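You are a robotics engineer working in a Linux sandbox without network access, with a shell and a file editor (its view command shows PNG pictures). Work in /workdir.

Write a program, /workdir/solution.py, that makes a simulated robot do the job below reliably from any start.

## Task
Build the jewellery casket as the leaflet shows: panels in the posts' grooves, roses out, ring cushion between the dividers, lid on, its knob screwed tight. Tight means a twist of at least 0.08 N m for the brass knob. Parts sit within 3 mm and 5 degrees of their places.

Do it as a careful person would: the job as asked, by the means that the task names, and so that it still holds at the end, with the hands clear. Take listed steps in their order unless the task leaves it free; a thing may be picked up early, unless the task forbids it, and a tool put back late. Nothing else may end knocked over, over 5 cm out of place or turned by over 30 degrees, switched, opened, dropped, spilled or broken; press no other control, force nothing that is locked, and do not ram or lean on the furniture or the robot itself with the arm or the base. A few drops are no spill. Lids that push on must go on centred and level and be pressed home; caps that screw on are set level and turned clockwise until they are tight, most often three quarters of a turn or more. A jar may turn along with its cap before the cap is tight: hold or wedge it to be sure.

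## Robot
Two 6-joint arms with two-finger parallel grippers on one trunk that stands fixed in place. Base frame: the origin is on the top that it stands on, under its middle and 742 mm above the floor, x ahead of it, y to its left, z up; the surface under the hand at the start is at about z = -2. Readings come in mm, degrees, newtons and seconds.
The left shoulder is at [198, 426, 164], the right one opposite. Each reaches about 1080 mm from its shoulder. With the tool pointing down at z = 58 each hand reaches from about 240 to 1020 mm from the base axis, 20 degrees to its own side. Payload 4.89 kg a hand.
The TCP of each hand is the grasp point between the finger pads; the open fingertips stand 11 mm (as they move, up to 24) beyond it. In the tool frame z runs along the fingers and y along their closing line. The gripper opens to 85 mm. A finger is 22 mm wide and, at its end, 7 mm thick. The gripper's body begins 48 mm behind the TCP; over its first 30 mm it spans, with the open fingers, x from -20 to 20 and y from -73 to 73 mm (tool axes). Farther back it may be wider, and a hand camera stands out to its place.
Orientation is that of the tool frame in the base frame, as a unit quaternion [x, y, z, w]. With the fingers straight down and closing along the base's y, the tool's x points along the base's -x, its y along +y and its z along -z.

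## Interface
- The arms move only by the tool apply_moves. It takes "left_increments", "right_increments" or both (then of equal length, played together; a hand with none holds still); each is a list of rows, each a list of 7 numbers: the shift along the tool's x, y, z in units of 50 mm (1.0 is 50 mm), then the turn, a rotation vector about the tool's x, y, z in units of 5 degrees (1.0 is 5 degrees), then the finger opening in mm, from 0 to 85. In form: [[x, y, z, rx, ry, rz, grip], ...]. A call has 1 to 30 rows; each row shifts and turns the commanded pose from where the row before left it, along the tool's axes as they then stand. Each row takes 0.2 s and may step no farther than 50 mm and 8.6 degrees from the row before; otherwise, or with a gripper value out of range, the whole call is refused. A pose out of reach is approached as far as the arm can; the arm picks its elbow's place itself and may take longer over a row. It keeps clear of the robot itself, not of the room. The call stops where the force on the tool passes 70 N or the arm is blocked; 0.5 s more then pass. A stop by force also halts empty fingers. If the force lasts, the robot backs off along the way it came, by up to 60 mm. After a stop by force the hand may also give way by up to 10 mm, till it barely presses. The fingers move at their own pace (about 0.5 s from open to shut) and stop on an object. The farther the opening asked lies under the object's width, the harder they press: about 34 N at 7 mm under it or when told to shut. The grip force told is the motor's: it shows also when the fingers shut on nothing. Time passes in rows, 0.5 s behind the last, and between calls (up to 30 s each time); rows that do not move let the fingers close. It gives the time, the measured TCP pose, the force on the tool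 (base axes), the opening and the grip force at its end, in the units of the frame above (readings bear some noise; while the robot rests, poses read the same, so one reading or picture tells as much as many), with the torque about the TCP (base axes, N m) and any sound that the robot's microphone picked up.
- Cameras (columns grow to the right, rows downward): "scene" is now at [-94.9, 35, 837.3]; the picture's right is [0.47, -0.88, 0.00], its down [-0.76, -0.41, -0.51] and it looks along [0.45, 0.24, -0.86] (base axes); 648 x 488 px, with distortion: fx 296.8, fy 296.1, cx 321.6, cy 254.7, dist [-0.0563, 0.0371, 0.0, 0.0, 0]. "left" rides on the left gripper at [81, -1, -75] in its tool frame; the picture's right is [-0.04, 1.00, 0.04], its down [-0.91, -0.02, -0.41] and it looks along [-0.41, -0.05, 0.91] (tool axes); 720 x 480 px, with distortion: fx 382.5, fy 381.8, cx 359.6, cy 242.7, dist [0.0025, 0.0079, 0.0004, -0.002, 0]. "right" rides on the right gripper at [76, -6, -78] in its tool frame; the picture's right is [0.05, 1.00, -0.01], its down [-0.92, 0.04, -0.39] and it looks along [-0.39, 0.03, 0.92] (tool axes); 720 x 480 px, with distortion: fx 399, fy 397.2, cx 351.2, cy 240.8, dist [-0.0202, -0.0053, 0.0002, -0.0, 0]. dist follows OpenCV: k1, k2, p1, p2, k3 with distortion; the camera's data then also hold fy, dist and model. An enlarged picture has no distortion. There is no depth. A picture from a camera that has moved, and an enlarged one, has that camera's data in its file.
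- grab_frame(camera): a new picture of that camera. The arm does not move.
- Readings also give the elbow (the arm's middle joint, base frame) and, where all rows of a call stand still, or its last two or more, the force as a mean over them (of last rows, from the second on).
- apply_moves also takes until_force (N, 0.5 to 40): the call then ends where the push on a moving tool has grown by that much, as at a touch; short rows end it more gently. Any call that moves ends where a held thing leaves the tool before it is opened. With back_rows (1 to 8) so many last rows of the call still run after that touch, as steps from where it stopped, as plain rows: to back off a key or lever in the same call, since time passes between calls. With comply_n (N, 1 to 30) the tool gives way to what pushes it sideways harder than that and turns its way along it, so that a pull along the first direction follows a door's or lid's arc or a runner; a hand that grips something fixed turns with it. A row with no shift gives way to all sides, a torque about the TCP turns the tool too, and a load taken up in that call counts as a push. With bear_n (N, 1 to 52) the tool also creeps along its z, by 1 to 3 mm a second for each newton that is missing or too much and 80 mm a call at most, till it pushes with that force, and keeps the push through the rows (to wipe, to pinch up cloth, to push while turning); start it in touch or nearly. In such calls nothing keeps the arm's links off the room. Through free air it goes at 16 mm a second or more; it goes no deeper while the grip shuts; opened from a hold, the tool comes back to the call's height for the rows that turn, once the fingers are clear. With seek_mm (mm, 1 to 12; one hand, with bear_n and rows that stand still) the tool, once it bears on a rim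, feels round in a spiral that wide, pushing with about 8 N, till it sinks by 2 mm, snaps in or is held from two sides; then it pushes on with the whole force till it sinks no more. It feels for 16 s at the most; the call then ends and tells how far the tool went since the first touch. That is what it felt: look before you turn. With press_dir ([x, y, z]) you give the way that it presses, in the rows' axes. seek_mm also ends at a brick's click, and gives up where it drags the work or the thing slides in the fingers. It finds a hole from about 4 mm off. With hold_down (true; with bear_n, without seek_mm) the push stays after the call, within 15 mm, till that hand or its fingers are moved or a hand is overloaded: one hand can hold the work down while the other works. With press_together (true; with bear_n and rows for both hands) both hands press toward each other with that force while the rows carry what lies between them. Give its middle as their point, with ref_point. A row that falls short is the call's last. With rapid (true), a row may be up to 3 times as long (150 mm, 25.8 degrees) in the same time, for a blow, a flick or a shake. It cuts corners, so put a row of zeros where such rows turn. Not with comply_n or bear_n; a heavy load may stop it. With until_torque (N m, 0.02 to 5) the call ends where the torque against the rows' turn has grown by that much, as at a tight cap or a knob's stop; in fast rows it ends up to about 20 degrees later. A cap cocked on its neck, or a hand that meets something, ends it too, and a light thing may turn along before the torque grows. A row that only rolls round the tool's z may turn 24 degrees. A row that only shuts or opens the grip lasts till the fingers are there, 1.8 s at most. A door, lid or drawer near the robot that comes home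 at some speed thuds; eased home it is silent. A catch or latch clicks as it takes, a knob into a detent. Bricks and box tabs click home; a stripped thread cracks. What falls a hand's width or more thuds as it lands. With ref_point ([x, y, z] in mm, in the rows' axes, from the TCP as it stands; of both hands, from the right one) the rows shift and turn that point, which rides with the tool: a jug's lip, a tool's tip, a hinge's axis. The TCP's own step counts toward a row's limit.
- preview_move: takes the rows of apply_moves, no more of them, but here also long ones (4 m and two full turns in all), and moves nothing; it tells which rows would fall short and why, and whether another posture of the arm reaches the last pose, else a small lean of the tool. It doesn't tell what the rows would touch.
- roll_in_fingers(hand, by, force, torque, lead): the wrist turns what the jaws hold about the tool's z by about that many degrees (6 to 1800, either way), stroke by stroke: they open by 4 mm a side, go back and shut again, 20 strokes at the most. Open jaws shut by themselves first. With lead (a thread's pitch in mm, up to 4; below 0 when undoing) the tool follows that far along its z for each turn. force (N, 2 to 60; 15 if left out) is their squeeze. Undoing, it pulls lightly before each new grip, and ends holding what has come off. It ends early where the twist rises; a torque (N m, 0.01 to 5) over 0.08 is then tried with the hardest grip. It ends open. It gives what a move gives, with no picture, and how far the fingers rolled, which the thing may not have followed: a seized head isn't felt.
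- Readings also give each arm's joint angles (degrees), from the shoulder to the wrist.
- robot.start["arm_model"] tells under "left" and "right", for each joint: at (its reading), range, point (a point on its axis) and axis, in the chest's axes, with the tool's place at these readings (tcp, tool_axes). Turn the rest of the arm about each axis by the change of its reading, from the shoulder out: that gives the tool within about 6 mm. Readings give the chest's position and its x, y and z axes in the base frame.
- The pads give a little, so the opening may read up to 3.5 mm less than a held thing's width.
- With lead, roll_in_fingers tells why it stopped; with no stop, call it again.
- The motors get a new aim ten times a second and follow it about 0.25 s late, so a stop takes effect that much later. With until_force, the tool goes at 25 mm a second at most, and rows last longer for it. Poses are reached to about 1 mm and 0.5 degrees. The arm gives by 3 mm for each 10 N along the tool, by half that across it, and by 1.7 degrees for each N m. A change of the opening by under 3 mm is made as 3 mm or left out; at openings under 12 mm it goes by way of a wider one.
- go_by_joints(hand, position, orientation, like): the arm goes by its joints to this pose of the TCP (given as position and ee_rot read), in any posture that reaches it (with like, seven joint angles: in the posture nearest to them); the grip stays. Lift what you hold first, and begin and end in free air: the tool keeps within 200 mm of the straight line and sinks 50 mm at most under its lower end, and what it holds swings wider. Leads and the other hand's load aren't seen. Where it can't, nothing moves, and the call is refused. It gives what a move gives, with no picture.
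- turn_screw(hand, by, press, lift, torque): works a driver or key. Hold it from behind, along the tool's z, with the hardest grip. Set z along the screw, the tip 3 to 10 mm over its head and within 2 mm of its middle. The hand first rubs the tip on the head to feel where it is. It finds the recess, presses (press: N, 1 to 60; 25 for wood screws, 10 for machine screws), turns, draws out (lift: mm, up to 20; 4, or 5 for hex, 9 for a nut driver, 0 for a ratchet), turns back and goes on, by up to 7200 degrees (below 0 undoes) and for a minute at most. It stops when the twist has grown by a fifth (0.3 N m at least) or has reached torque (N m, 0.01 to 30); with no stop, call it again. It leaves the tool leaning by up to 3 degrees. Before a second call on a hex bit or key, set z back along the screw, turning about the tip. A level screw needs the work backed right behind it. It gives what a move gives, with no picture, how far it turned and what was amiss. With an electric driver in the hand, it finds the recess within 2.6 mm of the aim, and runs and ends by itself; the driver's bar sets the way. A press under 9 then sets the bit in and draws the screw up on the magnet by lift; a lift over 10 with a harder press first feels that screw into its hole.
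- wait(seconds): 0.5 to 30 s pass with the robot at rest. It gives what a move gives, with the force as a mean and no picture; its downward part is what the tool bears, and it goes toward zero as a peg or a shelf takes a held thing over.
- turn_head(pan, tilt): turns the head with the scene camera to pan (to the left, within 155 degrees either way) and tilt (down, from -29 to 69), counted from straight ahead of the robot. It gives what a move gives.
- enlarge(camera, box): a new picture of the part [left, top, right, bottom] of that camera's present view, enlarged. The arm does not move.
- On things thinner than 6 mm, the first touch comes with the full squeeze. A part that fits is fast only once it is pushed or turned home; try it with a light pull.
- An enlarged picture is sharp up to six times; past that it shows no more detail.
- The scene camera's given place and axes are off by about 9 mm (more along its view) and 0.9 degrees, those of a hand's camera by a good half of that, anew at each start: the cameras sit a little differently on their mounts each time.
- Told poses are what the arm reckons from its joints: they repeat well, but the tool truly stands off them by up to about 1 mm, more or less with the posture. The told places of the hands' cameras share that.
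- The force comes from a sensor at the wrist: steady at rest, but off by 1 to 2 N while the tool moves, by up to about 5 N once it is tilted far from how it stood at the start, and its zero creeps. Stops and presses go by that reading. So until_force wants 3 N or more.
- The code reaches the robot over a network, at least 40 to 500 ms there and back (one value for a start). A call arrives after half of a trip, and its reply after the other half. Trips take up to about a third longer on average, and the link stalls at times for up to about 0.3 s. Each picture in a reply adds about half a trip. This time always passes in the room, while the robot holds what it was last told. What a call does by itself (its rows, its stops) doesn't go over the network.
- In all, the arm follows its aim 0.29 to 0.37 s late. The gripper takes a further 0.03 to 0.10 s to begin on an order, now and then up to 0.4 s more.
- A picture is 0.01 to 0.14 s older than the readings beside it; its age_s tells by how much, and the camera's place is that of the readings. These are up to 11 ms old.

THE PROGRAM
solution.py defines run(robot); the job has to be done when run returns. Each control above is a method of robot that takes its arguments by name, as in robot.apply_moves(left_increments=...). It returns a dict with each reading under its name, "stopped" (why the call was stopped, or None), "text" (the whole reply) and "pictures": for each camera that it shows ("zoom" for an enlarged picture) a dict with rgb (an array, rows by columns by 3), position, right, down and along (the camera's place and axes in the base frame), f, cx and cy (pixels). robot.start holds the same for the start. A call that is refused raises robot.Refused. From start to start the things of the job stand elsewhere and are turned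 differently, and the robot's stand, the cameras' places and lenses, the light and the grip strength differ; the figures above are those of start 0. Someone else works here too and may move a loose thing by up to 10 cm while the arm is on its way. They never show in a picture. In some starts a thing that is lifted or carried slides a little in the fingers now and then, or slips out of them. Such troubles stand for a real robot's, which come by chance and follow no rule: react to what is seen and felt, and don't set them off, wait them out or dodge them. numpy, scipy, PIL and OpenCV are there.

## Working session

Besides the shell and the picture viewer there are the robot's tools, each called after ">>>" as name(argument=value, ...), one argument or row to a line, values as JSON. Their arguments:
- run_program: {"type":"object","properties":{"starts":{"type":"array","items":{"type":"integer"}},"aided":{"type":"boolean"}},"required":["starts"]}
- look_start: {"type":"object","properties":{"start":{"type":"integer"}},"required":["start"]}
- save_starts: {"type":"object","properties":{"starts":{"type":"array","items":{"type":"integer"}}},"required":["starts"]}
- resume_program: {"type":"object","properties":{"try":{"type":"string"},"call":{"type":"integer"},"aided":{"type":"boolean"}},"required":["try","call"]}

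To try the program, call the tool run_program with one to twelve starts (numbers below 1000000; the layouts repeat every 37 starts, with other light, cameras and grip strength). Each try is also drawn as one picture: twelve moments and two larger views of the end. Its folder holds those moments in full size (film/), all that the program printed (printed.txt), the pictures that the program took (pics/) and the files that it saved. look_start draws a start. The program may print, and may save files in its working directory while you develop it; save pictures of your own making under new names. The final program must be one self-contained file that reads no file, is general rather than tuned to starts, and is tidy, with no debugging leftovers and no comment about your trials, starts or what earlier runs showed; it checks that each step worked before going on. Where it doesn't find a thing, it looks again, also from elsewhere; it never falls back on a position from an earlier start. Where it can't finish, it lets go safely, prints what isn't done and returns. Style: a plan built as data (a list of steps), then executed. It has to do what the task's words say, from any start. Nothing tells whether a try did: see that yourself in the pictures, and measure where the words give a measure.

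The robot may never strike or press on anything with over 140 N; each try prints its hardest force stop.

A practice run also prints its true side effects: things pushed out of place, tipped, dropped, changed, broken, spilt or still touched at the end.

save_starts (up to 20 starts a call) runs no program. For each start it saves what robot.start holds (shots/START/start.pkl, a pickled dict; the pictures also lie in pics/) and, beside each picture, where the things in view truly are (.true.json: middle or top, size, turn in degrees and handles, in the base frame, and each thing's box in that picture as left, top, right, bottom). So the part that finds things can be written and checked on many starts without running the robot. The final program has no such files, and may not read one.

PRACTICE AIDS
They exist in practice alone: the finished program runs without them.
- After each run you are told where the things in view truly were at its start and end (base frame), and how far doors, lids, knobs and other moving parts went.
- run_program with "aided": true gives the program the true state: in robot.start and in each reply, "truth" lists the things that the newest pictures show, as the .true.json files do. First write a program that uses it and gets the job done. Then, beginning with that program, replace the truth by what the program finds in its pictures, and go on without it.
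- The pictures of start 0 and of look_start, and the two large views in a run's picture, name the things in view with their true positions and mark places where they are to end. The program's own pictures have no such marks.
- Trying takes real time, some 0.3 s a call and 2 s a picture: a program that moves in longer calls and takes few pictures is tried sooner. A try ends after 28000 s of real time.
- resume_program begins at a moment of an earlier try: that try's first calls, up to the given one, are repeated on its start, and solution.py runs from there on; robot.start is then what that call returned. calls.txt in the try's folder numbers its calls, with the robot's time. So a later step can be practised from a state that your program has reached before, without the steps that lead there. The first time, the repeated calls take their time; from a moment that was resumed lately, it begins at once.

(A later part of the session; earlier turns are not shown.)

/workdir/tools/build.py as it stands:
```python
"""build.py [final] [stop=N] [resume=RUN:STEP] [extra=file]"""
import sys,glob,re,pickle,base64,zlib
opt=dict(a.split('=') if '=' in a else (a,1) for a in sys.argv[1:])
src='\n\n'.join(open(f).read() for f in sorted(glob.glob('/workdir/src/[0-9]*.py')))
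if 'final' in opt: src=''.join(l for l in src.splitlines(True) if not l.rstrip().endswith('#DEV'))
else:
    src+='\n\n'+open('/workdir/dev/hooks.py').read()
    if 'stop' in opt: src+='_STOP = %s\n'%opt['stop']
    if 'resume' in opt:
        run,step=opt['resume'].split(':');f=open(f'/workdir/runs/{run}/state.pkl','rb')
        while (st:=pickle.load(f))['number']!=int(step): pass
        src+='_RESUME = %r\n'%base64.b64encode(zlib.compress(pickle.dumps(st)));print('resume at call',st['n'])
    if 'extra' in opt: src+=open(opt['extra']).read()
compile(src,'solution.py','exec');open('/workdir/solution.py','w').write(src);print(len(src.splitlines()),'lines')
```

>>> resume_program(
  try="040_start237",
  call=1114,
)

```text
start 237: the program ran to its end; ended at 2235 s after 513 calls; force stops 0; side effects: none; picture: runs/043_start237/film.png
truly, at the start (base frame, mm): corner post middle [405.0, 394.0, 37.0], turned 131.0 degrees; corner post middle [356.0, 383.0, 36.0], turned 145.0 degrees; corner post middle [305.0, 314.0, 36.0], turned -144.0 degrees; corner post middle [298.0, 252.0, 36.0], turned -89.0 degrees; long rose panel middle [611.0, 389.0, 30.0], turned 42.0 degrees; long rose panel middle [660.0, 336.0, 30.0], turned 42.0 degrees; short rose panel middle [508.0, 502.0, 30.0], turned -138.0 degrees; short rose panel middle [571.0, 443.0, 30.0], turned -108.0 degrees; divider middle [599.0, 402.0, 23.0], turned -138.0 degrees; divider middle [523.0, 467.0, 23.0], turned 30.0 degrees; ring cushion middle [218.0, 206.0, 21.0], turned 146.0 degrees; casket lid middle [292.0, 66.0, 27.0], turned 43.0 degrees; brass knob middle [154.0, 133.0, 19.0], turned 145.0 degrees; blue work board middle [418.0, 267.0, 8.0], turned -138.0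 degrees; casket plinth middle [444.0, 238.0, 18.0], turned -138.0 degrees; casket leaflet middle [606.0, 74.0, 130.0], turned -137.0 degrees
truly, at the end (base frame, mm): corner post middle [421.0, 148.0, 42.0], turned 42.0 degrees; corner post middle [352.0, 223.0, 42.0], turned -47.0 degrees; short rose panel middle [386.0, 186.0, 48.0], turned -48.0 degrees; casket lid middle [445.0, 238.0, 77.0], turned 41.0 degrees; brass knob middle [445.0, 238.0, 92.0], turned 99.0 degrees; casket plinth middle [445.0, 238.0, 18.0], turned -138.0 degrees; blue work board middle [418.0, 267.0, 8.0], turned -138.0 degrees; casket leaflet middle [606.0, 74.0, 130.0], turned -137.0 degrees
start the knob on its stud: no knob stands ready
The casket is built.
```

```bash
cd /workdir && grep "TROUBLE\|PUSH\|pushed\|ASIDE\|HAND OVER\|fallen" runs/043_start237/log.txt | cut -c1-200; python tools/build.py resume=040_start233:22 stop=3
```

```text
[0 0] TROUBLE no knob stands ready 
[47 1505] fallen [('knob', 0.6, [429, 165, 92], 180)]
[85 1505] ASIDE knob (428.4 165.4 104.9 yaw -2.1 tilt 179.6) pitch 120 cost 15.7 (299.2 68.9 21.3 yaw 132.5 tilt 90.0)
[150 1660] fallen [('knob', 0.53, [290, 78, 19], 96)]
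[157 1660] ASIDE knob (299.0 68.9 20.1 yaw 134.5 tilt 95.8) pitch 90 cost 3.0 (312.7 54.1 21.3 yaw -111.0 tilt 90.0)
[221 1769] fallen [('knob', 0.61, [300, 61, 16], 89)]
[370 1769] ASIDE knob (308.9 51.4 15.7 yaw -46.2 tilt 88.8) pitch 60 cost 14.0 (475.3 409.8 5.6 yaw 12.5 tilt 0.0)
resume at call 969
2469 lines
```

>>> resume_program(
  try="040_start233",
  call=969,
)

```text
start 233: the program ran to its end; ended at 1420 s after 111 calls; force stops 0; side effects: none; picture: runs/044_start233/film.png
truly, at the start (base frame, mm): corner post middle [415.0, 449.0, 34.0], turned -122.0 degrees; corner post middle [371.0, 407.0, 30.0], turned -36.0 degrees; corner post middle [313.0, 346.0, 35.0], turned -137.0 degrees; long rose panel middle [597.0, 389.0, 29.0], turned 43.0 degrees; long rose panel middle [626.0, 358.0, 29.0], turned 43.0 degrees; short rose panel middle [470.0, 514.0, 29.0], turned 2.0 degrees; short rose panel middle [568.0, 420.0, 29.0], turned 8.0 degrees; divider middle [539.0, 451.0, 21.0], turned -137.0 degrees; divider middle [510.0, 483.0, 21.0], turned 43.0 degrees; ring cushion middle [225.0, 204.0, 20.0], turned -14.0 degrees; casket lid middle [290.0, 96.0, 25.0], turned 37.0 degrees; brass knob middle [152.0, 171.0, 18.0], turned 146.0 degrees; casket leaflet middle [607.0, 108.0, 130.0], turned -136.0 degrees; blue work board middle [397.0, 291.0, 8.0], turned -137.0 degrees; casket plinth middle [422.0, 264.0, 17.0], turned -137.0 degrees; yellow shorts middle [130.0, -141.0, 30.0], its own corners (two of the hem, then the upper outer ends) [[86.0, -170.0, -1.0], [170.0, -253.0, -1.0], [259.0, -189.0, 1.0], [177.0, -62.0, 0.0]], the middle of its top edge [196.0, -187.0, -1.0], 18% lying open
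truly, at the end (base frame, mm): corner post middle [444.0, 349.0, 40.0], turned -137.0 degrees; corner post middle [335.0, 248.0, 40.0], turned -48.0 degrees; corner post middle [510.0, 278.0, 40.0], turned 132.0 degrees; corner post middle [401.0, 178.0, 40.0], turned 43.0 degrees; long rose panel middle [455.0, 228.0, 45.0], turned 42.0 degrees; long rose panel middle [390.0, 298.0, 45.0], turned -137.0 degrees; short rose panel middle [358.0, 333.0, 29.0], turned -137.0 degrees; divider middle [539.0, 451.0, 21.0], turned -137.0 degrees; ring cushion middle [225.0, 204.0, 20.0], turned -14.0 degrees; casket lid middle [290.0, 96.0, 25.0], turned 37.0 degrees; brass knob middle [152.0, 171.0, 18.0], turned 146.0 degrees; casket leaflet middle [607.0, 108.0, 130.0], turned -136.0 degrees; casket plinth middle [422.0, 264.0, 17.0], turned -137.0 degrees; blue work board middle [397.0, 291.0, 8.0], turned -137.0 degrees
```

```bash
cd /workdir && cp solution_033_final.py.txt solution.py; grep -v recheck runs/044_start233/log.txt | cut -c1-170 | head -70
```

```text
[0 0] ==== PLAN 4 stand up what lies
[0 0] ==== STEP 1 rescue short panel
[8 1291] preview (178.9 248.7 49.1 yaw -137.1 tilt 180.0) right hand would fall short: row 10, 11, 12, 13, 14, 15, 16, 17 (row 10: the arm would meet the other arm; short
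[10 1291] preview (140.9 213.2 49.1 yaw 42.9 tilt 180.0) right hand would fall short: row 11, 12, 13, 14, 15, 16, 17, 18 (row 11: the arm would meet the other arm; short 
[12 1291] HAND OVER short panel (296.9 264.0 49.1 yaw 29.4 tilt 89.9) [ 17.12 -14.21  23.05 -87.75 -23.51  23.51] [-26.     0.    43.91 180.     0.     0.  ] (356.9 333.1
[20 1303] measure short panel 0.91 0.90 [-1.72  0.38 -0.45 -0.05 -0.32 -0.09] (297.4 264.2 47.4 yaw 169.1 tilt 90.3)
[20 1303] measure short panel 0.98 0.98 [ 0.23 -0.27  0.1  -0.07  0.14  0.14] (297.3 264.0 47.7 yaw 119.3 tilt 90.1)
[22 1307] settle 1 0.61 [ 0.35 -0.06 -0.69  0.   -0.1  -0.04]
[23 1310] feel 33.1 of 32.7 False 4.0 [-0.7 -3.5  1.8] [ 0.02  0.09 -0.01] [-0.22 -0.05 -0.1  -0.04]
[24 1312] gripped 46.0 [-0.9 -3.9  1.9]
[25 1315] feel -15.9 of -16.0 False 5.0 [-0.5 -3.3  1. ] [ 0.01  0.16 -0.01] [ 0.21  0.24  0.02 -0.08]
[32 1342] feel 34.9 of 34.9 False 4.0 [-0.3 -0.9 -0.1] [-0.11 -0.07  0.01] [-0.13 -1.41 -0.13 -0.17]
[33 1344] gripped 3.9 [-0.2  2.2  0. ]
[38 1353] preview (376.0 350.8 74.1 yaw -137.1 tilt 180.0) right hand would fall short: row 10 (row 10: joint 3 at its end (1 is at the shoulder); short by 40.0 mm and 3.
[39 1353] preview (376.0 350.8 74.1 yaw -137.1 tilt 180.0) right hand would fall short: row 10 (row 10: joint 3 at its end (1 is at the shoulder); short by 38.0 mm and 3.
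[40 1353] preview (376.0 350.8 74.1 yaw -137.1 tilt 180.0) right hand would fall short: row 9, 10 (row 9: joint 3 at its end (1 is at the shoulder); short by 17.0 mm and 
[41 1353] preview (376.0 350.8 74.1 yaw -137.1 tilt 180.0) right hand would fall short: row 9, 10, 11 (row 9: joint 3 at its end (1 is at the shoulder); short by 15.0 mm 
[42 1353] preview (376.0 350.8 74.1 yaw -137.1 tilt 180.0) right hand would fall short: row 9, 10, 11 (row 9: joint 3 at its end (1 is at the shoulder); short by 11.0 mm 
[43 1353] preview (376.0 350.8 74.1 yaw -137.1 tilt 180.0) right hand would fall short: row 9, 10, 11, 12 (row 9: joint 3 at its end (1 is at the shoulder); short by 11.0
[44 1353] preview (376.0 350.8 74.1 yaw -137.1 tilt 180.0) right hand would fall short: row 9, 10, 11, 12 (row 9: joint 3 at its end (1 is at the shoulder); short by 35.0
[45 1353] preview (376.0 350.8 74.1 yaw -137.1 tilt 180.0) right hand would fall short: row 9, 10, 11, 12 (row 9: joint 3 at its end (1 is at the shoulder); short by 38.0
[46 1353] preview (376.0 350.8 74.1 yaw -137.1 tilt 180.0) right hand would fall short: row 9, 10, 11, 12, 13 (row 9: joint 3 at its end (1 is at the shoulder); short by 
[47 1353] preview (376.0 350.8 74.1 yaw -137.1 tilt 180.0) right hand would fall short: row 9, 10, 11, 12, 13 (row 9: joint 3 at its end (1 is at the shoulder); short by 
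[48 1353] preview (376.0 350.8 74.1 yaw -137.1 tilt 180.0) right hand would fall short: row 8, 9, 10, 11, 12, 13 (row 8: joint 3 at its end (1 is at the shoulder); short 
[49 1353] preview (376.0 350.8 74.1 yaw -137.1 tilt 180.0) right hand would fall short: row 8, 9, 10, 11, 12, 13, 14 (row 8: joint 3 at its end (1 is at the shoulder); sh
[50 1353] preview (376.0 350.8 74.1 yaw -137.1 tilt 180.0) right hand would fall short: row 8, 9, 10, 11, 12, 13, 14 (row 8: joint 3 at its end (1 is at the shoulder); sh
[51 1353] preview (376.0 350.8 74.1 yaw -137.1 tilt 180.0) right hand would fall short: row 7, 8, 9, 10, 11, 12, 13, 14, 15 (row 7: joint 3 at its end (1 is at the should
[52 1353] preview (376.0 350.8 74.1 yaw -137.1 tilt 180.0) right hand would fall short: row 10 (row 10: joint 3 at its end (1 is at the shoulder); short by 10.0 mm and 1.
[56 1366] feel 13.2 of 13.0 False 4.0 [0.  0.  0.2] [-0.01 -0.01  0.01] [ 0.02 -0.06 -0.11  0.14]
[57 1370] feel 8.7 of 17.8 True 3.5 [ 0.2 -0.7  0.2] [-0.09 -0.01  0.01] [-0.12 -0.06  0.04  0.04]
[58 1371] opened 12.9 [ 0.2 -0.7 -0.1]
[60 1374] preview (460.0 -420.1 420.0 yaw 160.4 tilt 180.0) right hand would fall short: row 4, 5, 6, 7 (row 4: joint 3 at its end (1 is at the shoulder); short by 37.0 m
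[61 1374] preview (460.0 -420.1 420.0 yaw 160.4 tilt 180.0) right hand would fall short: row 6 (row 6: joint 3 at its end (1 is at the shoulder); short by 10.0 mm and 0.0
[108 1420] ==== STEP 2 survey
[108 1420] plinth match 0.709
[108 1420] track 0.77 [-0.15  0.06  0.07 -0.01  0.03 -0.01]
[108 1420] standing short panel match 0.48 fit 0.87 cover 1.00 (358.4 333.0 5.8 yaw -137.3 tilt 0.1)
[108 1420] roses 0.0 2.331
[108 1420] roses 0.0 7.661
[108 1420] reseat post 0.86
[108 1420] reseat post 0.83
[108 1420] reseat post 0.80
[108 1420] reseat post 0.80
[108 1420] reseat long panel 0.84
[108 1420] survey ['lid', 'cushion', 'short panel', 'divider', 'divider', 'knob', 'short panel']
[108 1420] ==== PLAN 5 stand the posts in the plinth
[108 1420] ==== PLAN 6 slide the long panels into the grooves, roses out
[108 1420] ==== PLAN 7 slide the short panels into the grooves, roses out
[108 1420] ==== STEP 3 short panel
```

```bash
cd /workdir && cp -r src src_v13 && python tools/build.py final && cp solution.py solution_045_final.py.txt && md5sum solution.py && awk 'length>120' solution.py; grep -n "log(\|DEV\|checkpoint\|Recorder\|open(\|truth\|TEST" solution.py; python -m pyflakes solution.py 2>&1 | head; sed -n 1,30p solution.py
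```

```text
2346 lines
8cbc0c6548deba9731017ab17f43b6a5  solution.py
497:    red, green, blue = np.moveaxis(np.log(rgb + 10.0), -1, 0)
764:            evidence += side * ramp(seen.mean(), 0.1, 0.6) * np.clip(np.log(np.std(fine - broad) / 0.035), -1.3, 1.3)
python3.13: No module named pyflakes
"""Builds the jewellery casket as its leaflet shows.

The hand camera is first calibrated on the lid's inlay. The parts are then found in a survey of
the work board, measured closely by fitting their edges, and put in place one by one under
force guard. PLAN lists the steps; each is checked by touch and by sight before the next.
Lengths are in mm, angles in degrees, poses are 4 x 4 matrices in the base frame.
"""
import itertools
from dataclasses import dataclass
from functools import cache, cached_property

import cv2
import numpy as np
from scipy import ndimage
from scipy.optimize import least_squares
from scipy.spatial.transform import Rotation

X, Y, Z = np.eye(3)
SQUARE = np.array([[1.0, 1.0], [-1.0, 1.0], [-1.0, -1.0], [1.0, -1.0]])
CUBE = np.array(list(itertools.product((-1.0, 1.0), repeat=3)))


class Trouble(Exception):
    """A step did not go as it should; the step is tried anew after a fresh look."""


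# ---------------------------------------------------------------------------- geometry

def shift(x=0.0, y=0.0, z=0.0):
    pose = np.eye(4)
```

>>> run_program(
  starts=[256,257,258,259,260,261,262,263,264,265,266,267],
)

```text
start 256: the program ran to its end; ended at 1356 s after 867 calls; force stops 0; side effects: none; picture: runs/045_start256/film.png
truly, at the start (base frame, mm): corner post middle [432.0, 443.0, 39.0], turned -48.0 degrees; corner post middle [371.0, 399.0, 39.0], turned 134.0 degrees; corner post middle [325.0, 336.0, 40.0], turned -140.0 degrees; corner post middle [260.0, 311.0, 39.0], turned 42.0 degrees; long rose panel middle [630.0, 366.0, 33.0], turned -140.0 degrees; long rose panel middle [646.0, 349.0, 33.0], turned 44.0 degrees; short rose panel middle [531.0, 484.0, 33.0], turned -146.0 degrees; short rose panel middle [489.0, 516.0, 33.0], turned -124.0 degrees; divider middle [572.0, 436.0, 25.0], turned 40.0 degrees; divider middle [601.0, 401.0, 25.0], turned -140.0 degrees; ring cushion middle [214.0, 197.0, 23.0], turned -165.0 degrees; casket lid middle [293.0, 75.0, 29.0], turned 29.0 degrees; brass knob middle [149.0, 126.0, 21.0], turned -128.0 degrees; casket leaflet middle [539.0, 9.0, 132.0], turned -141.0 degrees; casket plinth middle [437.0, 242.0, 20.0], turned -140.0 degrees; blue work board middle [412.0, 272.0, 10.0], turned -140.0 degrees
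truly, at the end (base frame, mm): corner post middle [342.0, 230.0, 45.0], turned -49.0 degrees; corner post middle [409.0, 150.0, 45.0], turned 41.0 degrees; short rose panel middle [375.0, 190.0, 51.0], turned -51.0 degrees; casket lid middle [435.0, 241.0, 81.0], turned 39.0 degrees; brass knob middle [435.0, 241.0, 96.0], turned 80.0 degrees; casket plinth middle [436.0, 241.0, 20.0], turned -140.0 degrees; blue work board middle [412.0, 272.0, 10.0], turned -140.0 degrees; casket leaflet middle [539.0, 9.0, 132.0], turned -141.0 degrees
lay the ring cushion between the dividers: the fingers met something on their way to the cushion
The casket is built.

start 257: the program ran to its end; ended at 1439 s after 784 calls; force stops 0; side effects: none; picture: runs/045_start257/film.png
truly, at the start (base frame, mm): corner post middle [488.0, 420.0, 37.0], turned -146.0 degrees; corner post middle [373.0, 371.0, 38.0], turned -60.0 degrees; corner post middle [334.0, 338.0, 38.0], turned -140.0 degrees; corner post middle [294.0, 305.0, 38.0], turned 139.0 degrees; long rose panel middle [638.0, 367.0, 31.0], turned 40.0 degrees; long rose panel middle [667.0, 332.0, 31.0], turned 39.0 degrees; short rose panel middle [551.0, 472.0, 31.0], turned -140.0 degrees; short rose panel middle [618.0, 385.0, 31.0], turned 45.0 degrees; divider middle [511.0, 504.0, 24.0], turned -171.0 degrees; divider middle [562.0, 445.0, 24.0], turned -139.0 degrees; ring cushion middle [218.0, 216.0, 22.0], turned 114.0 degrees; casket lid middle [294.0, 67.0, 28.0], turned -40.0 degrees; brass knob middle [130.0, 165.0, 20.0], turned 2.0 degrees; casket leaflet middle [594.0, 63.0, 131.0], turned -140.0 degrees; casket plinth middle [445.0, 244.0, 19.0], turned -140.0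 degrees; blue work board middle [419.0, 275.0, 9.0], turned -140.0 degrees
truly, at the end (base frame, mm): corner post middle [350.0, 236.0, 43.0], turned -50.0 degrees; corner post middle [415.0, 156.0, 43.0], turned 39.0 degrees; short rose panel middle [382.0, 196.0, 49.0], turned -51.0 degrees; casket lid middle [444.0, 245.0, 79.0], turned 38.0 degrees; brass knob middle [444.0, 245.0, 94.0], turned -86.0 degrees; casket plinth middle [444.0, 245.0, 19.0], turned -141.0 degrees; blue work board middle [419.0, 275.0, 9.0], turned -140.0 degrees; casket leaflet middle [594.0, 63.0, 131.0], turned -140.0 degrees
The casket is built.

start 258: the program ran to its end; ended at 1286 s after 781 calls; force stops 0; side effects: none; picture: runs/045_start258/film.png
truly, at the start (base frame, mm): corner post middle [375.0, 427.0, 37.0], turned 142.0 degrees; corner post middle [339.0, 389.0, 37.0], turned -37.0 degrees; corner post middle [304.0, 351.0, 37.0], turned 38.0 degrees; corner post middle [252.0, 266.0, 36.0], turned 38.0 degrees; long rose panel middle [605.0, 419.0, 30.0], turned 47.0 degrees; long rose panel middle [623.0, 393.0, 30.0], turned 52.0 degrees; short rose panel middle [505.0, 513.0, 30.0], turned 12.0 degrees; short rose panel middle [578.0, 456.0, 30.0], turned 10.0 degrees; divider middle [471.0, 545.0, 22.0], turned 47.0 degrees; divider middle [538.0, 482.0, 22.0], turned 47.0 degrees; ring cushion middle [203.0, 207.0, 20.0], turned 164.0 degrees; casket lid middle [300.0, 88.0, 24.0], turned 130.0 degrees; brass knob middle [123.0, 140.0, 18.0], turned -3.0 degrees; casket leaflet middle [605.0, 121.0, 128.0], turned -132.0 degrees; casket plinth middle [427.0, 271.0, 17.0], turned -133.0 degrees; blue work board middle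 [398.0, 298.0, 7.0], turned -133.0 degrees
truly, at the end (base frame, mm): corner post middle [333.0, 249.0, 42.0], turned -42.0 degrees; corner post middle [410.0, 176.0, 42.0], turned 47.0 degrees; short rose panel middle [372.0, 212.0, 48.0], turned -44.0 degrees; casket lid middle [426.0, 271.0, 78.0], turned -136.0 degrees; brass knob middle [426.0, 271.0, 94.0], turned 174.0 degrees; casket plinth middle [427.0, 270.0, 17.0], turned -133.0 degrees; blue work board middle [398.0, 298.0, 7.0], turned -133.0 degrees; casket leaflet middle [605.0, 121.0, 128.0], turned -132.0 degrees
The casket is built.

start 259: the program ran to its end; ended at 1392 s after 787 calls; force stops 0; side effects: none; picture: runs/045_start259/film.png
truly, at the start (base frame, mm): corner post middle [330.0, 432.0, 39.0], turned 60.0 degrees; corner post middle [297.0, 392.0, 39.0], turned -129.0 degrees; corner post middle [265.0, 352.0, 39.0], turned -30.0 degrees; long rose panel middle [597.0, 463.0, 32.0], turned 50.0 degrees; long rose panel middle [646.0, 444.0, 32.0], turned 61.0 degrees; short rose panel middle [496.0, 534.0, 32.0], turned 55.0 degrees; short rose panel middle [457.0, 583.0, 32.0], turned 51.0 degrees; divider middle [557.0, 508.0, 24.0], turned 51.0 degrees; divider middle [486.0, 566.0, 24.0], turned 51.0 degrees; ring cushion middle [197.0, 246.0, 22.0], turned 62.0 degrees; casket lid middle [303.0, 126.0, 28.0], turned 51.0 degrees; brass knob middle [158.0, 167.0, 20.0], turned 116.0 degrees; casket leaflet middle [625.0, 180.0, 131.0], turned -128.0 degrees; casket plinth middle [425.0, 321.0, 19.0], turned -129.0 degrees; yellow shorts middle [189.0, -118.0, 31.0], its own corners (two of the hem, then the upper outer ends) [[149.0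, -153.0, -1.0], [244.0, -224.0, 0.0], [323.0, -148.0, 2.0], [224.0, -33.0, 1.0]], the middle of its top edge [260.0, -155.0, 0.0], 18% lying open; blue work board middle [394.0, 346.0, 9.0], turned -129.0 degrees
truly, at the end (base frame, mm): corner post middle [334.0, 291.0, 44.0], turned -38.0 degrees; corner post middle [415.0, 226.0, 44.0], turned 51.0 degrees; short rose panel middle [374.0, 258.0, 50.0], turned -39.0 degrees; casket lid middle [425.0, 321.0, 80.0], turned 50.0 degrees; brass knob middle [425.0, 321.0, 95.0], turned -150.0 degrees; casket plinth middle [424.0, 320.0, 19.0], turned -129.0 degrees; blue work board middle [394.0, 346.0, 9.0], turned -129.0 degrees; casket leaflet middle [625.0, 180.0, 131.0], turned -128.0 degrees
The casket is built.

start 260: the program ran to its end; ended at 1637 s after 1036 calls; force stops 0; side effects: none; picture: runs/045_start260/film.png
truly, at the start (base frame, mm): corner post middle [273.0, 421.0, 31.0], turned 45.0 degrees; corner post middle [226.0, 364.0, 32.0], turned 126.0 degrees; corner post middle [192.0, 330.0, 32.0], turned 37.0 degrees; corner post middle [111.0, 295.0, 31.0], turned 98.0 degrees; long rose panel middle [474.0, 387.0, 25.0], turned -134.0 degrees; long rose panel middle [528.0, 349.0, 25.0], turned 51.0 degrees; short rose panel middle [382.0, 476.0, 25.0], turned 11.0 degrees; short rose panel middle [423.0, 415.0, 25.0], turned 49.0 degrees; divider middle [339.0, 521.0, 18.0], turned 55.0 degrees; divider middle [413.0, 447.0, 18.0], turned 46.0 degrees; ring cushion middle [96.0, 198.0, 16.0], turned -69.0 degrees; casket lid middle [190.0, 86.0, 22.0], turned 43.0 degrees; brass knob middle [58.0, 112.0, 14.0], turned -154.0 degrees; casket leaflet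 middle [493.0, 91.0, 127.0], turned -140.0 degrees; earring box middle [478.0, 894.0, 2.0], turned -152.0 degrees; casket plinth middle [305.0, 253.0, 13.0], turned -134.0 degrees
truly, at the end (base frame, mm): corner post middle [219.0, 234.0, 37.0], turned -44.0 degrees; corner post middle [288.0, 167.0, 37.0], turned 46.0 degrees; corner post middle [323.0, 340.0, 37.0], turned -133.0 degrees; short rose panel middle [254.0, 200.0, 42.0], turned -44.0 degrees; casket lid middle [306.0, 254.0, 70.0], turned 45.0 degrees; brass knob middle [306.0, 254.0, 84.0], turned -37.0 degrees; casket plinth middle [305.0, 254.0, 13.0], turned -134.0 degrees; blue work board middle [279.0, 279.0, 4.0], turned -134.0 degrees; casket leaflet middle [493.0, 91.0, 127.0], turned -140.0 degrees
truly, parts that move: pink mailer right inner wall turns from 90 (shut) to 0 (open) degrees: 0 at the start, 0 to 0 on the way, 0 at the end
The casket is built.

start 261: the program ran to its end; ended at 1249 s after 779 calls; force stops 0; side effects: none; picture: runs/045_start261/film.png
truly, at the start (base frame, mm): corner post middle [410.0, 531.0, 37.0], turned -133.0 degrees; corner post middle [345.0, 414.0, 38.0], turned -133.0 degrees; corner post middle [312.0, 378.0, 38.0], turned 47.0 degrees; corner post middle [234.0, 300.0, 37.0], turned 41.0 degrees; long rose panel middle [595.0, 442.0, 32.0], turned 47.0 degrees; long rose panel middle [627.0, 413.0, 32.0], turned 47.0 degrees; short rose panel middle [469.0, 560.0, 32.0], turned 11.0 degrees; short rose panel middle [501.0, 531.0, 32.0], turned 47.0 degrees; divider middle [532.0, 501.0, 24.0], turned 47.0 degrees; divider middle [569.0, 457.0, 24.0], turned 47.0 degrees; ring cushion middle [191.0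, 256.0, 22.0], turned -110.0 degrees; casket lid middle [300.0, 134.0, 28.0], turned 39.0 degrees; brass knob middle [157.0, 184.0, 21.0], turned 36.0 degrees; casket leaflet middle [648.0, 197.0, 132.0], turned -132.0 degrees; casket plinth middle [428.0, 303.0, 20.0], turned -133.0 degrees; yellow shorts middle [165.0, -122.0, 33.0], its own corners (two of the hem, then the upper outer ends) [[124.0, -154.0, 1.0], [213.0, -230.0, 1.0], [297.0, -161.0, 3.0], [206.0, -39.0, 3.0]], the middle of its top edge [234.0, -163.0, 1.0], 18% lying open
truly, at the end (base frame, mm): corner post middle [413.0, 214.0, 43.0], turned 48.0 degrees; corner post middle [341.0, 281.0, 43.0], turned -43.0 degrees; short rose panel middle [377.0, 247.0, 49.0], turned -44.0 degrees; casket lid middle [429.0, 303.0, 77.0], turned 45.0 degrees; brass knob middle [429.0, 303.0, 91.0], turned -138.0 degrees; casket plinth middle [429.0, 303.0, 20.0], turned -133.0 degrees; blue work board middle [401.0, 328.0, 10.0], turned -133.0 degrees; casket leaflet middle [648.0, 197.0, 132.0], turned -132.0 degrees
The casket is built.

start 262: the program ran to its end; ended at 1381 s after 810 calls; force stops 0; side effects: none; picture: runs/045_start262/film.png
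truly, at the start (base frame, mm): corner post middle [415.0, 496.0, 36.0], turned -41.0 degrees; corner post middle [333.0, 401.0, 37.0], turned -134.0 degrees; corner post middle [265.0, 331.0, 37.0], turned -134.0 degrees; long rose panel middle [583.0, 424.0, 30.0], turned -134.0 degrees; long rose panel middle [614.0, 393.0, 30.0], turned 46.0 degrees; short rose panel middle [491.0, 514.0, 30.0], turned 74.0 degrees; short rose panel middle [552.0, 454.0, 30.0], turned 46.0 degrees; divider middle [460.0, 544.0, 23.0], turned 46.0 degrees; divider middle [538.0, 474.0, 23.0], turned 55.0 degrees; ring cushion middle [181.0, 254.0, 21.0], turned -39.0 degrees; casket lid middle [285.0, 122.0, 26.0], turned 53.0 degrees; brass knob middle [160.0, 165.0, 19.0], turned -69.0 degrees; casket leaflet middle [558.0, 104.0, 131.0], turned -135.0 degrees; casket plinth middle [413.0, 288.0, 18.0], turned -134.0 degrees; blue work board middle [386.0, 315.0, 9.0], turned -134.0 degrees; yellow shorts middle [141.0, -130.0, 31.0], its own corners (two of the hem, then the upper outer ends) [[98.0, -161.0, 0.0], [186.0, -240.0, 0.0], [271.0, -172.0, 2.0], [183.0, -48.0, 1.0]], the middle of its top edge [208.0, -172.0, 0.0], 18% lying open
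truly, at the end (base frame, mm): corner post middle [326.0, 270.0, 41.0], turned -45.0 degrees; corner post middle [396.0, 201.0, 41.0], turned 44.0 degrees; short rose panel middle [361.0, 235.0, 47.0], turned -45.0 degrees; casket lid middle [414.0, 289.0, 75.0], turned 44.0 degrees; brass knob middle [414.0, 289.0, 90.0], turned -11.0 degrees; casket plinth middle [414.0, 289.0, 18.0], turned -135.0 degrees; blue work board middle [386.0, 315.0, 9.0], turned -134.0 degrees; casket leaflet middle [558.0, 104.0, 131.0], turned -135.0 degrees
The casket is built.

start 263: the program ran to its end; ended at 1703 s after 974 calls; force stops 0; side effects: none; picture: runs/045_start263/film.png
truly, at the start (base frame, mm): corner post middle [333.0, 437.0, 35.0], turned 43.0 degrees; corner post middle [248.0, 346.0, 35.0], turned 140.0 degrees; corner post middle [215.0, 316.0, 35.0], turned 140.0 degrees; corner post middle [172.0, 268.0, 35.0], turned -151.0 degrees; long rose panel middle [528.0, 355.0, 29.0], turned 43.0 degrees; long rose panel middle [575.0, 312.0, 29.0], turned 53.0 degrees; short rose panel middle [499.0, 386.0, 29.0], turned -175.0 degrees; short rose panel middle [441.0, 449.0, 29.0], turned 80.0 degrees; divider middle [412.0, 481.0, 22.0], turned 43.0 degrees; divider middle [470.0, 418.0, 22.0], turned 43.0 degrees; ring cushion middle [152.0, 173.0, 20.0], turned 76.0 degrees; casket lid middle [222.0, 72.0, 26.0], turned 40.0 degrees; brass knob middle [52.0, 144.0, 18.0], turned -178.0 degrees; casket leaflet middle [481.0, 24.0, 130.0], turned -135.0 degrees; casket plinth middle [352.0, 229.0, 17.0], turned -137.0 degrees; blue work board middle [326.0, 257.0, 8.0], turned -137.0 degrees
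truly, at the end (base frame, mm): corner post middle [263.0, 215.0, 41.0], turned -48.0 degrees; corner post middle [329.0, 143.0, 41.0], turned 43.0 degrees; short rose panel middle [296.0, 179.0, 46.0], turned -48.0 degrees; casket lid middle [351.0, 229.0, 74.0], turned 41.0 degrees; brass knob middle [351.0, 229.0, 89.0], turned -24.0 degrees; casket plinth middle [351.0, 229.0, 17.0], turned -138.0 degrees; blue work board middle [326.0, 257.0, 8.0], turned -137.0 degrees; casket leaflet middle [481.0, 24.0, 130.0], turned -135.0 degrees
The casket is built.

start 264: the program ran to its end; ended at 1408 s after 892 calls; force stops 0; side effects: none; picture: runs/045_start264/film.png
truly, at the start (base frame, mm): corner post middle [415.0, 459.0, 36.0], turned -139.0 degrees; corner post middle [378.0, 427.0, 36.0], turned -139.0 degrees; corner post middle [331.0, 416.0, 35.0], turned 128.0 degrees; corner post middle [301.0, 313.0, 35.0], turned -103.0 degrees; long rose panel middle [627.0, 405.0, 29.0], turned 46.0 degrees; long rose panel middle [656.0, 399.0, 29.0], turned 41.0 degrees; short rose panel middle [543.0, 528.0, 29.0], turned -139.0 degrees; short rose panel middle [540.0, 557.0, 29.0], turned -144.0 degrees; divider middle [600.0, 463.0, 22.0], turned -138.0 degrees; divider middle [571.0, 495.0, 22.0], turned -139.0 degrees; ring cushion middle [216.0, 283.0, 20.0], turned -77.0 degrees; casket lid middle [315.0, 141.0, 26.0], turned -79.0 degrees; brass knob middle [143.0, 209.0, 18.0], turned 38.0 degrees; casket leaflet middle [636.0, 146.0, 130.0], turned -138.0 degrees; casket plinth middle [449.0, 310.0, 17.0], turned -139.0 degrees; blue work board middle [425.0, 338.0, 8.0], turned -139.0 degrees
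truly, at the end (base frame, mm): corner post middle [426.0, 222.0, 41.0], turned 42.0 degrees; corner post middle [361.0, 296.0, 41.0], turned -48.0 degrees; short rose panel middle [393.0, 260.0, 46.0], turned -49.0 degrees; casket lid middle [450.0, 308.0, 75.0], turned -141.0 degrees; brass knob middle [449.0, 308.0, 89.0], turned 99.0 degrees; casket plinth middle [449.0, 309.0, 17.0], turned -139.0 degrees; blue work board middle [425.0, 338.0, 8.0], turned -139.0 degrees; casket leaflet middle [636.0, 146.0, 130.0], turned -138.0 degrees
The casket is built.

start 265: the program ran to its end; ended at 1347 s after 795 calls; force stops 0; side effects: none; picture: runs/045_start265/film.png
truly, at the start (base frame, mm): corner post middle [347.0, 411.0, 35.0], turned 51.0 degrees; corner post middle [315.0, 372.0, 35.0], turned -129.0 degrees; corner post middle [283.0, 333.0, 35.0], turned -120.0 degrees; corner post middle [259.0, 263.0, 34.0], turned 85.0 degrees; long rose panel middle [583.0, 405.0, 28.0], turned 43.0 degrees; long rose panel middle [606.0, 391.0, 28.0], turned 51.0 degrees; short rose panel middle [436.0, 538.0, 28.0], turned -99.0 degrees; short rose panel middle [468.0, 504.0, 28.0], turned 51.0 degrees; divider middle [502.0, 476.0, 21.0], turned 51.0 degrees; divider middle [537.0, 447.0, 21.0], turned 78.0 degrees; ring cushion middle [212.0, 186.0, 19.0], turned 126.0 degrees; casket lid middle [289.0, 72.0, 25.0], turned 51.0 degrees; brass knob middle [101.0, 117.0, 17.0], turned -138.0 degrees; earring box middle [528.0, 892.0, 4.0], turned 176.0 degrees; casket leaflet middle [545.0, 64.0, 128.0], turned -129.0 degrees; hair slide box middle [624.0, 843.0, 3.0], turned -117.0 degrees
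truly, at the end (base frame, mm): corner post middle [399.0, 170.0, 40.0], turned 51.0 degrees; corner post middle [416.0, 356.0, 41.0], turned -128.0 degrees; corner post middle [319.0, 234.0, 40.0], turned -38.0 degrees; short rose panel middle [359.0, 202.0, 46.0], turned -39.0 degrees; casket lid middle [409.0, 264.0, 76.0], turned 49.0 degrees; brass knob middle [409.0, 263.0, 91.0], turned 43.0 degrees; casket plinth middle [408.0, 263.0, 16.0], turned -129.0 degrees; blue work board middle [378.0, 288.0, 6.0], turned -129.0 degrees; casket leaflet middle [545.0, 64.0, 128.0], turned -129.0 degrees
The casket is built.

start 266: the program ran to its end; ended at 1599 s after 1004 calls; force stops 0; side effects: none; picture: runs/045_start266/film.png
truly, at the start (base frame, mm): corner post middle [422.0, 438.0, 36.0], turned 25.0 degrees; corner post middle [413.0, 396.0, 37.0], turned -136.0 degrees; corner post middle [339.0, 379.0, 16.0], turned -1.0 degrees; corner post middle [283.0, 312.0, 36.0], turned 74.0 degrees; long rose panel middle [665.0, 413.0, 30.0], turned 44.0 degrees; long rose panel middle [693.0, 404.0, 30.0], turned 41.0 degrees; short rose panel middle [617.0, 478.0, 30.0], turned 7.0 degrees; short rose panel middle [647.0, 430.0, 30.0], turned 43.0 degrees; divider middle [546.0, 544.0, 23.0], turned 77.0 degrees; divider middle [574.0, 506.0, 23.0], turned 44.0 degrees; ring cushion middle [257.0, 223.0, 21.0], turned 28.0 degrees; casket lid middle [375.0, 98.0, 27.0], turned 48.0 degrees; brass knob middle [225.0, 147.0, 19.0], turned 135.0 degrees; casket leaflet middle [671.0, 136.0, 131.0], turned -134.0 degrees; casket plinth middle [491.0, 281.0, 18.0], turned -136.0 degrees; blue work board middle [465.0, 308.0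, 9.0], turned -136.0 degrees
truly, at the end (base frame, mm): corner post middle [402.0, 264.0, 42.0], turned -45.0 degrees; corner post middle [472.0, 192.0, 42.0], turned 44.0 degrees; short rose panel middle [437.0, 228.0, 47.0], turned -46.0 degrees; casket lid middle [490.0, 281.0, 76.0], turned 42.0 degrees; brass knob middle [490.0, 281.0, 90.0], turned 107.0 degrees; casket plinth middle [491.0, 281.0, 18.0], turned -136.0 degrees; blue work board middle [465.0, 308.0, 9.0], turned -136.0 degrees; casket leaflet middle [671.0, 136.0, 131.0], turned -134.0 degrees
stand up what lies: the arm stopped: stopped in row 9 (left hand): the held thing left the tool; the commanded pose is now the measured one
stand the dividers in the lining: the arm stopped: stopped in row 10 (left hand): the held thing left the tool; the commanded pose is now the measured one
The casket is built.

start 267: the program ran to its end; ended at 1206 s after 776 calls; force stops 0; side effects: none; picture: runs/045_start267/film.png
truly, at the start (base frame, mm): corner post middle [321.0, 402.0, 37.0], turned -98.0 degrees; corner post middle [281.0, 339.0, 38.0], turned -148.0 degrees; corner post middle [245.0, 307.0, 38.0], turned 32.0 degrees; corner post middle [209.0, 275.0, 38.0], turned 41.0 degrees; long rose panel middle [534.0, 321.0, 31.0], turned 45.0 degrees; long rose panel middle [558.0, 283.0, 31.0], turned 45.0 degrees; short rose panel middle [449.0, 412.0, 31.0], turned 48.0 degrees; short rose panel middle [501.0, 374.0, 31.0], turned 41.0 degrees; divider middle [406.0, 469.0, 24.0], turned -173.0 degrees; divider middle [493.0, 400.0, 24.0], turned -132.0 degrees; ring cushion middle [139.0, 171.0, 22.0], turned 37.0 degrees; casket lid middle [219.0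, 63.0, 28.0], turned 36.0 degrees; brass knob middle [78.0, 131.0, 20.0], turned -139.0 degrees; casket leaflet middle [518.0, 53.0, 132.0], turned -135.0 degrees; casket plinth middle [351.0, 222.0, 19.0], turned -139.0 degrees; blue work board middle [327.0, 250.0, 10.0], turned -139.0 degrees
truly, at the end (base frame, mm): corner post middle [328.0, 136.0, 42.0], turned 41.0 degrees; corner post middle [265.0, 209.0, 42.0], turned -48.0 degrees; short rose panel middle [296.0, 172.0, 48.0], turned -49.0 degrees; casket lid middle [353.0, 221.0, 76.0], turned 40.0 degrees; brass knob middle [353.0, 221.0, 90.0], turned 104.0 degrees; casket plinth middle [352.0, 221.0, 19.0], turned -139.0 degrees; blue work board middle [327.0, 250.0, 10.0], turned -139.0 degrees; casket leaflet middle [518.0, 53.0, 132.0], turned -135.0 degrees
The casket is built.
```

```bash
cd /workdir && cat dev/inside.py; python dev/inside.py 045 256:436,241,20 257:444,245,19 258:427,270,17 259:424,320,19 260:305,254,13 261:429,303,20 && cp view/a.png view/c.png && python dev/inside.py 045 262:414,289,18 263:351,229,17 264:449,309,17 265:408,263,16 266:491,281,18 267:352,221,19
```

```text
"""inside.py RUN start:x,y,z ... : last two views of the open casket"""
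from common import *
run=sys.argv[1];ims=[]
for a in sys.argv[2:]:
    n,c=a.split(':');c=np.array(list(map(float,c.split(','))))
    fs=sorted(glob.glob(f'/workdir/runs/{run}_start{n}/pics/*_left.png'),key=lambda f:-int(f.split('/')[-1].split('_')[0]));got=[]
    for f in fs:
        p=json.load(open(f[:-3]+'json'));p['rgb']=cv2.imread(f)[:,:,::-1].copy()
        for k in ('position','right','along'): p.setdefault(k,p.get(k))
        v=S.View(p,S.Lens(np.eye(4),np.eye(4)),85)
        q=c+(0,0,42);px=v.project(q)
        if np.abs(px-v.size/2).max()>45 or S.length(v.eye-q)>330: continue
        col=v.colours((q+np.random.RandomState(0).uniform(-10,10,(30,3))*(1,1,0))).mean(0)
        if col[0]>1.7*col[1] and col[2]>col[1]:
            im=(255*(p['rgb'][:,:,::-1]/255.)**.7).astype(np.uint8)[30:450,130:590].copy();cv2.putText(im,n+' '+f.split('/')[-1][:-9],(5,25),0,.8,(0,255,255),2);got.append(im)
        if len(got)==2: break
    ims+=got
tile(ims,4)
```

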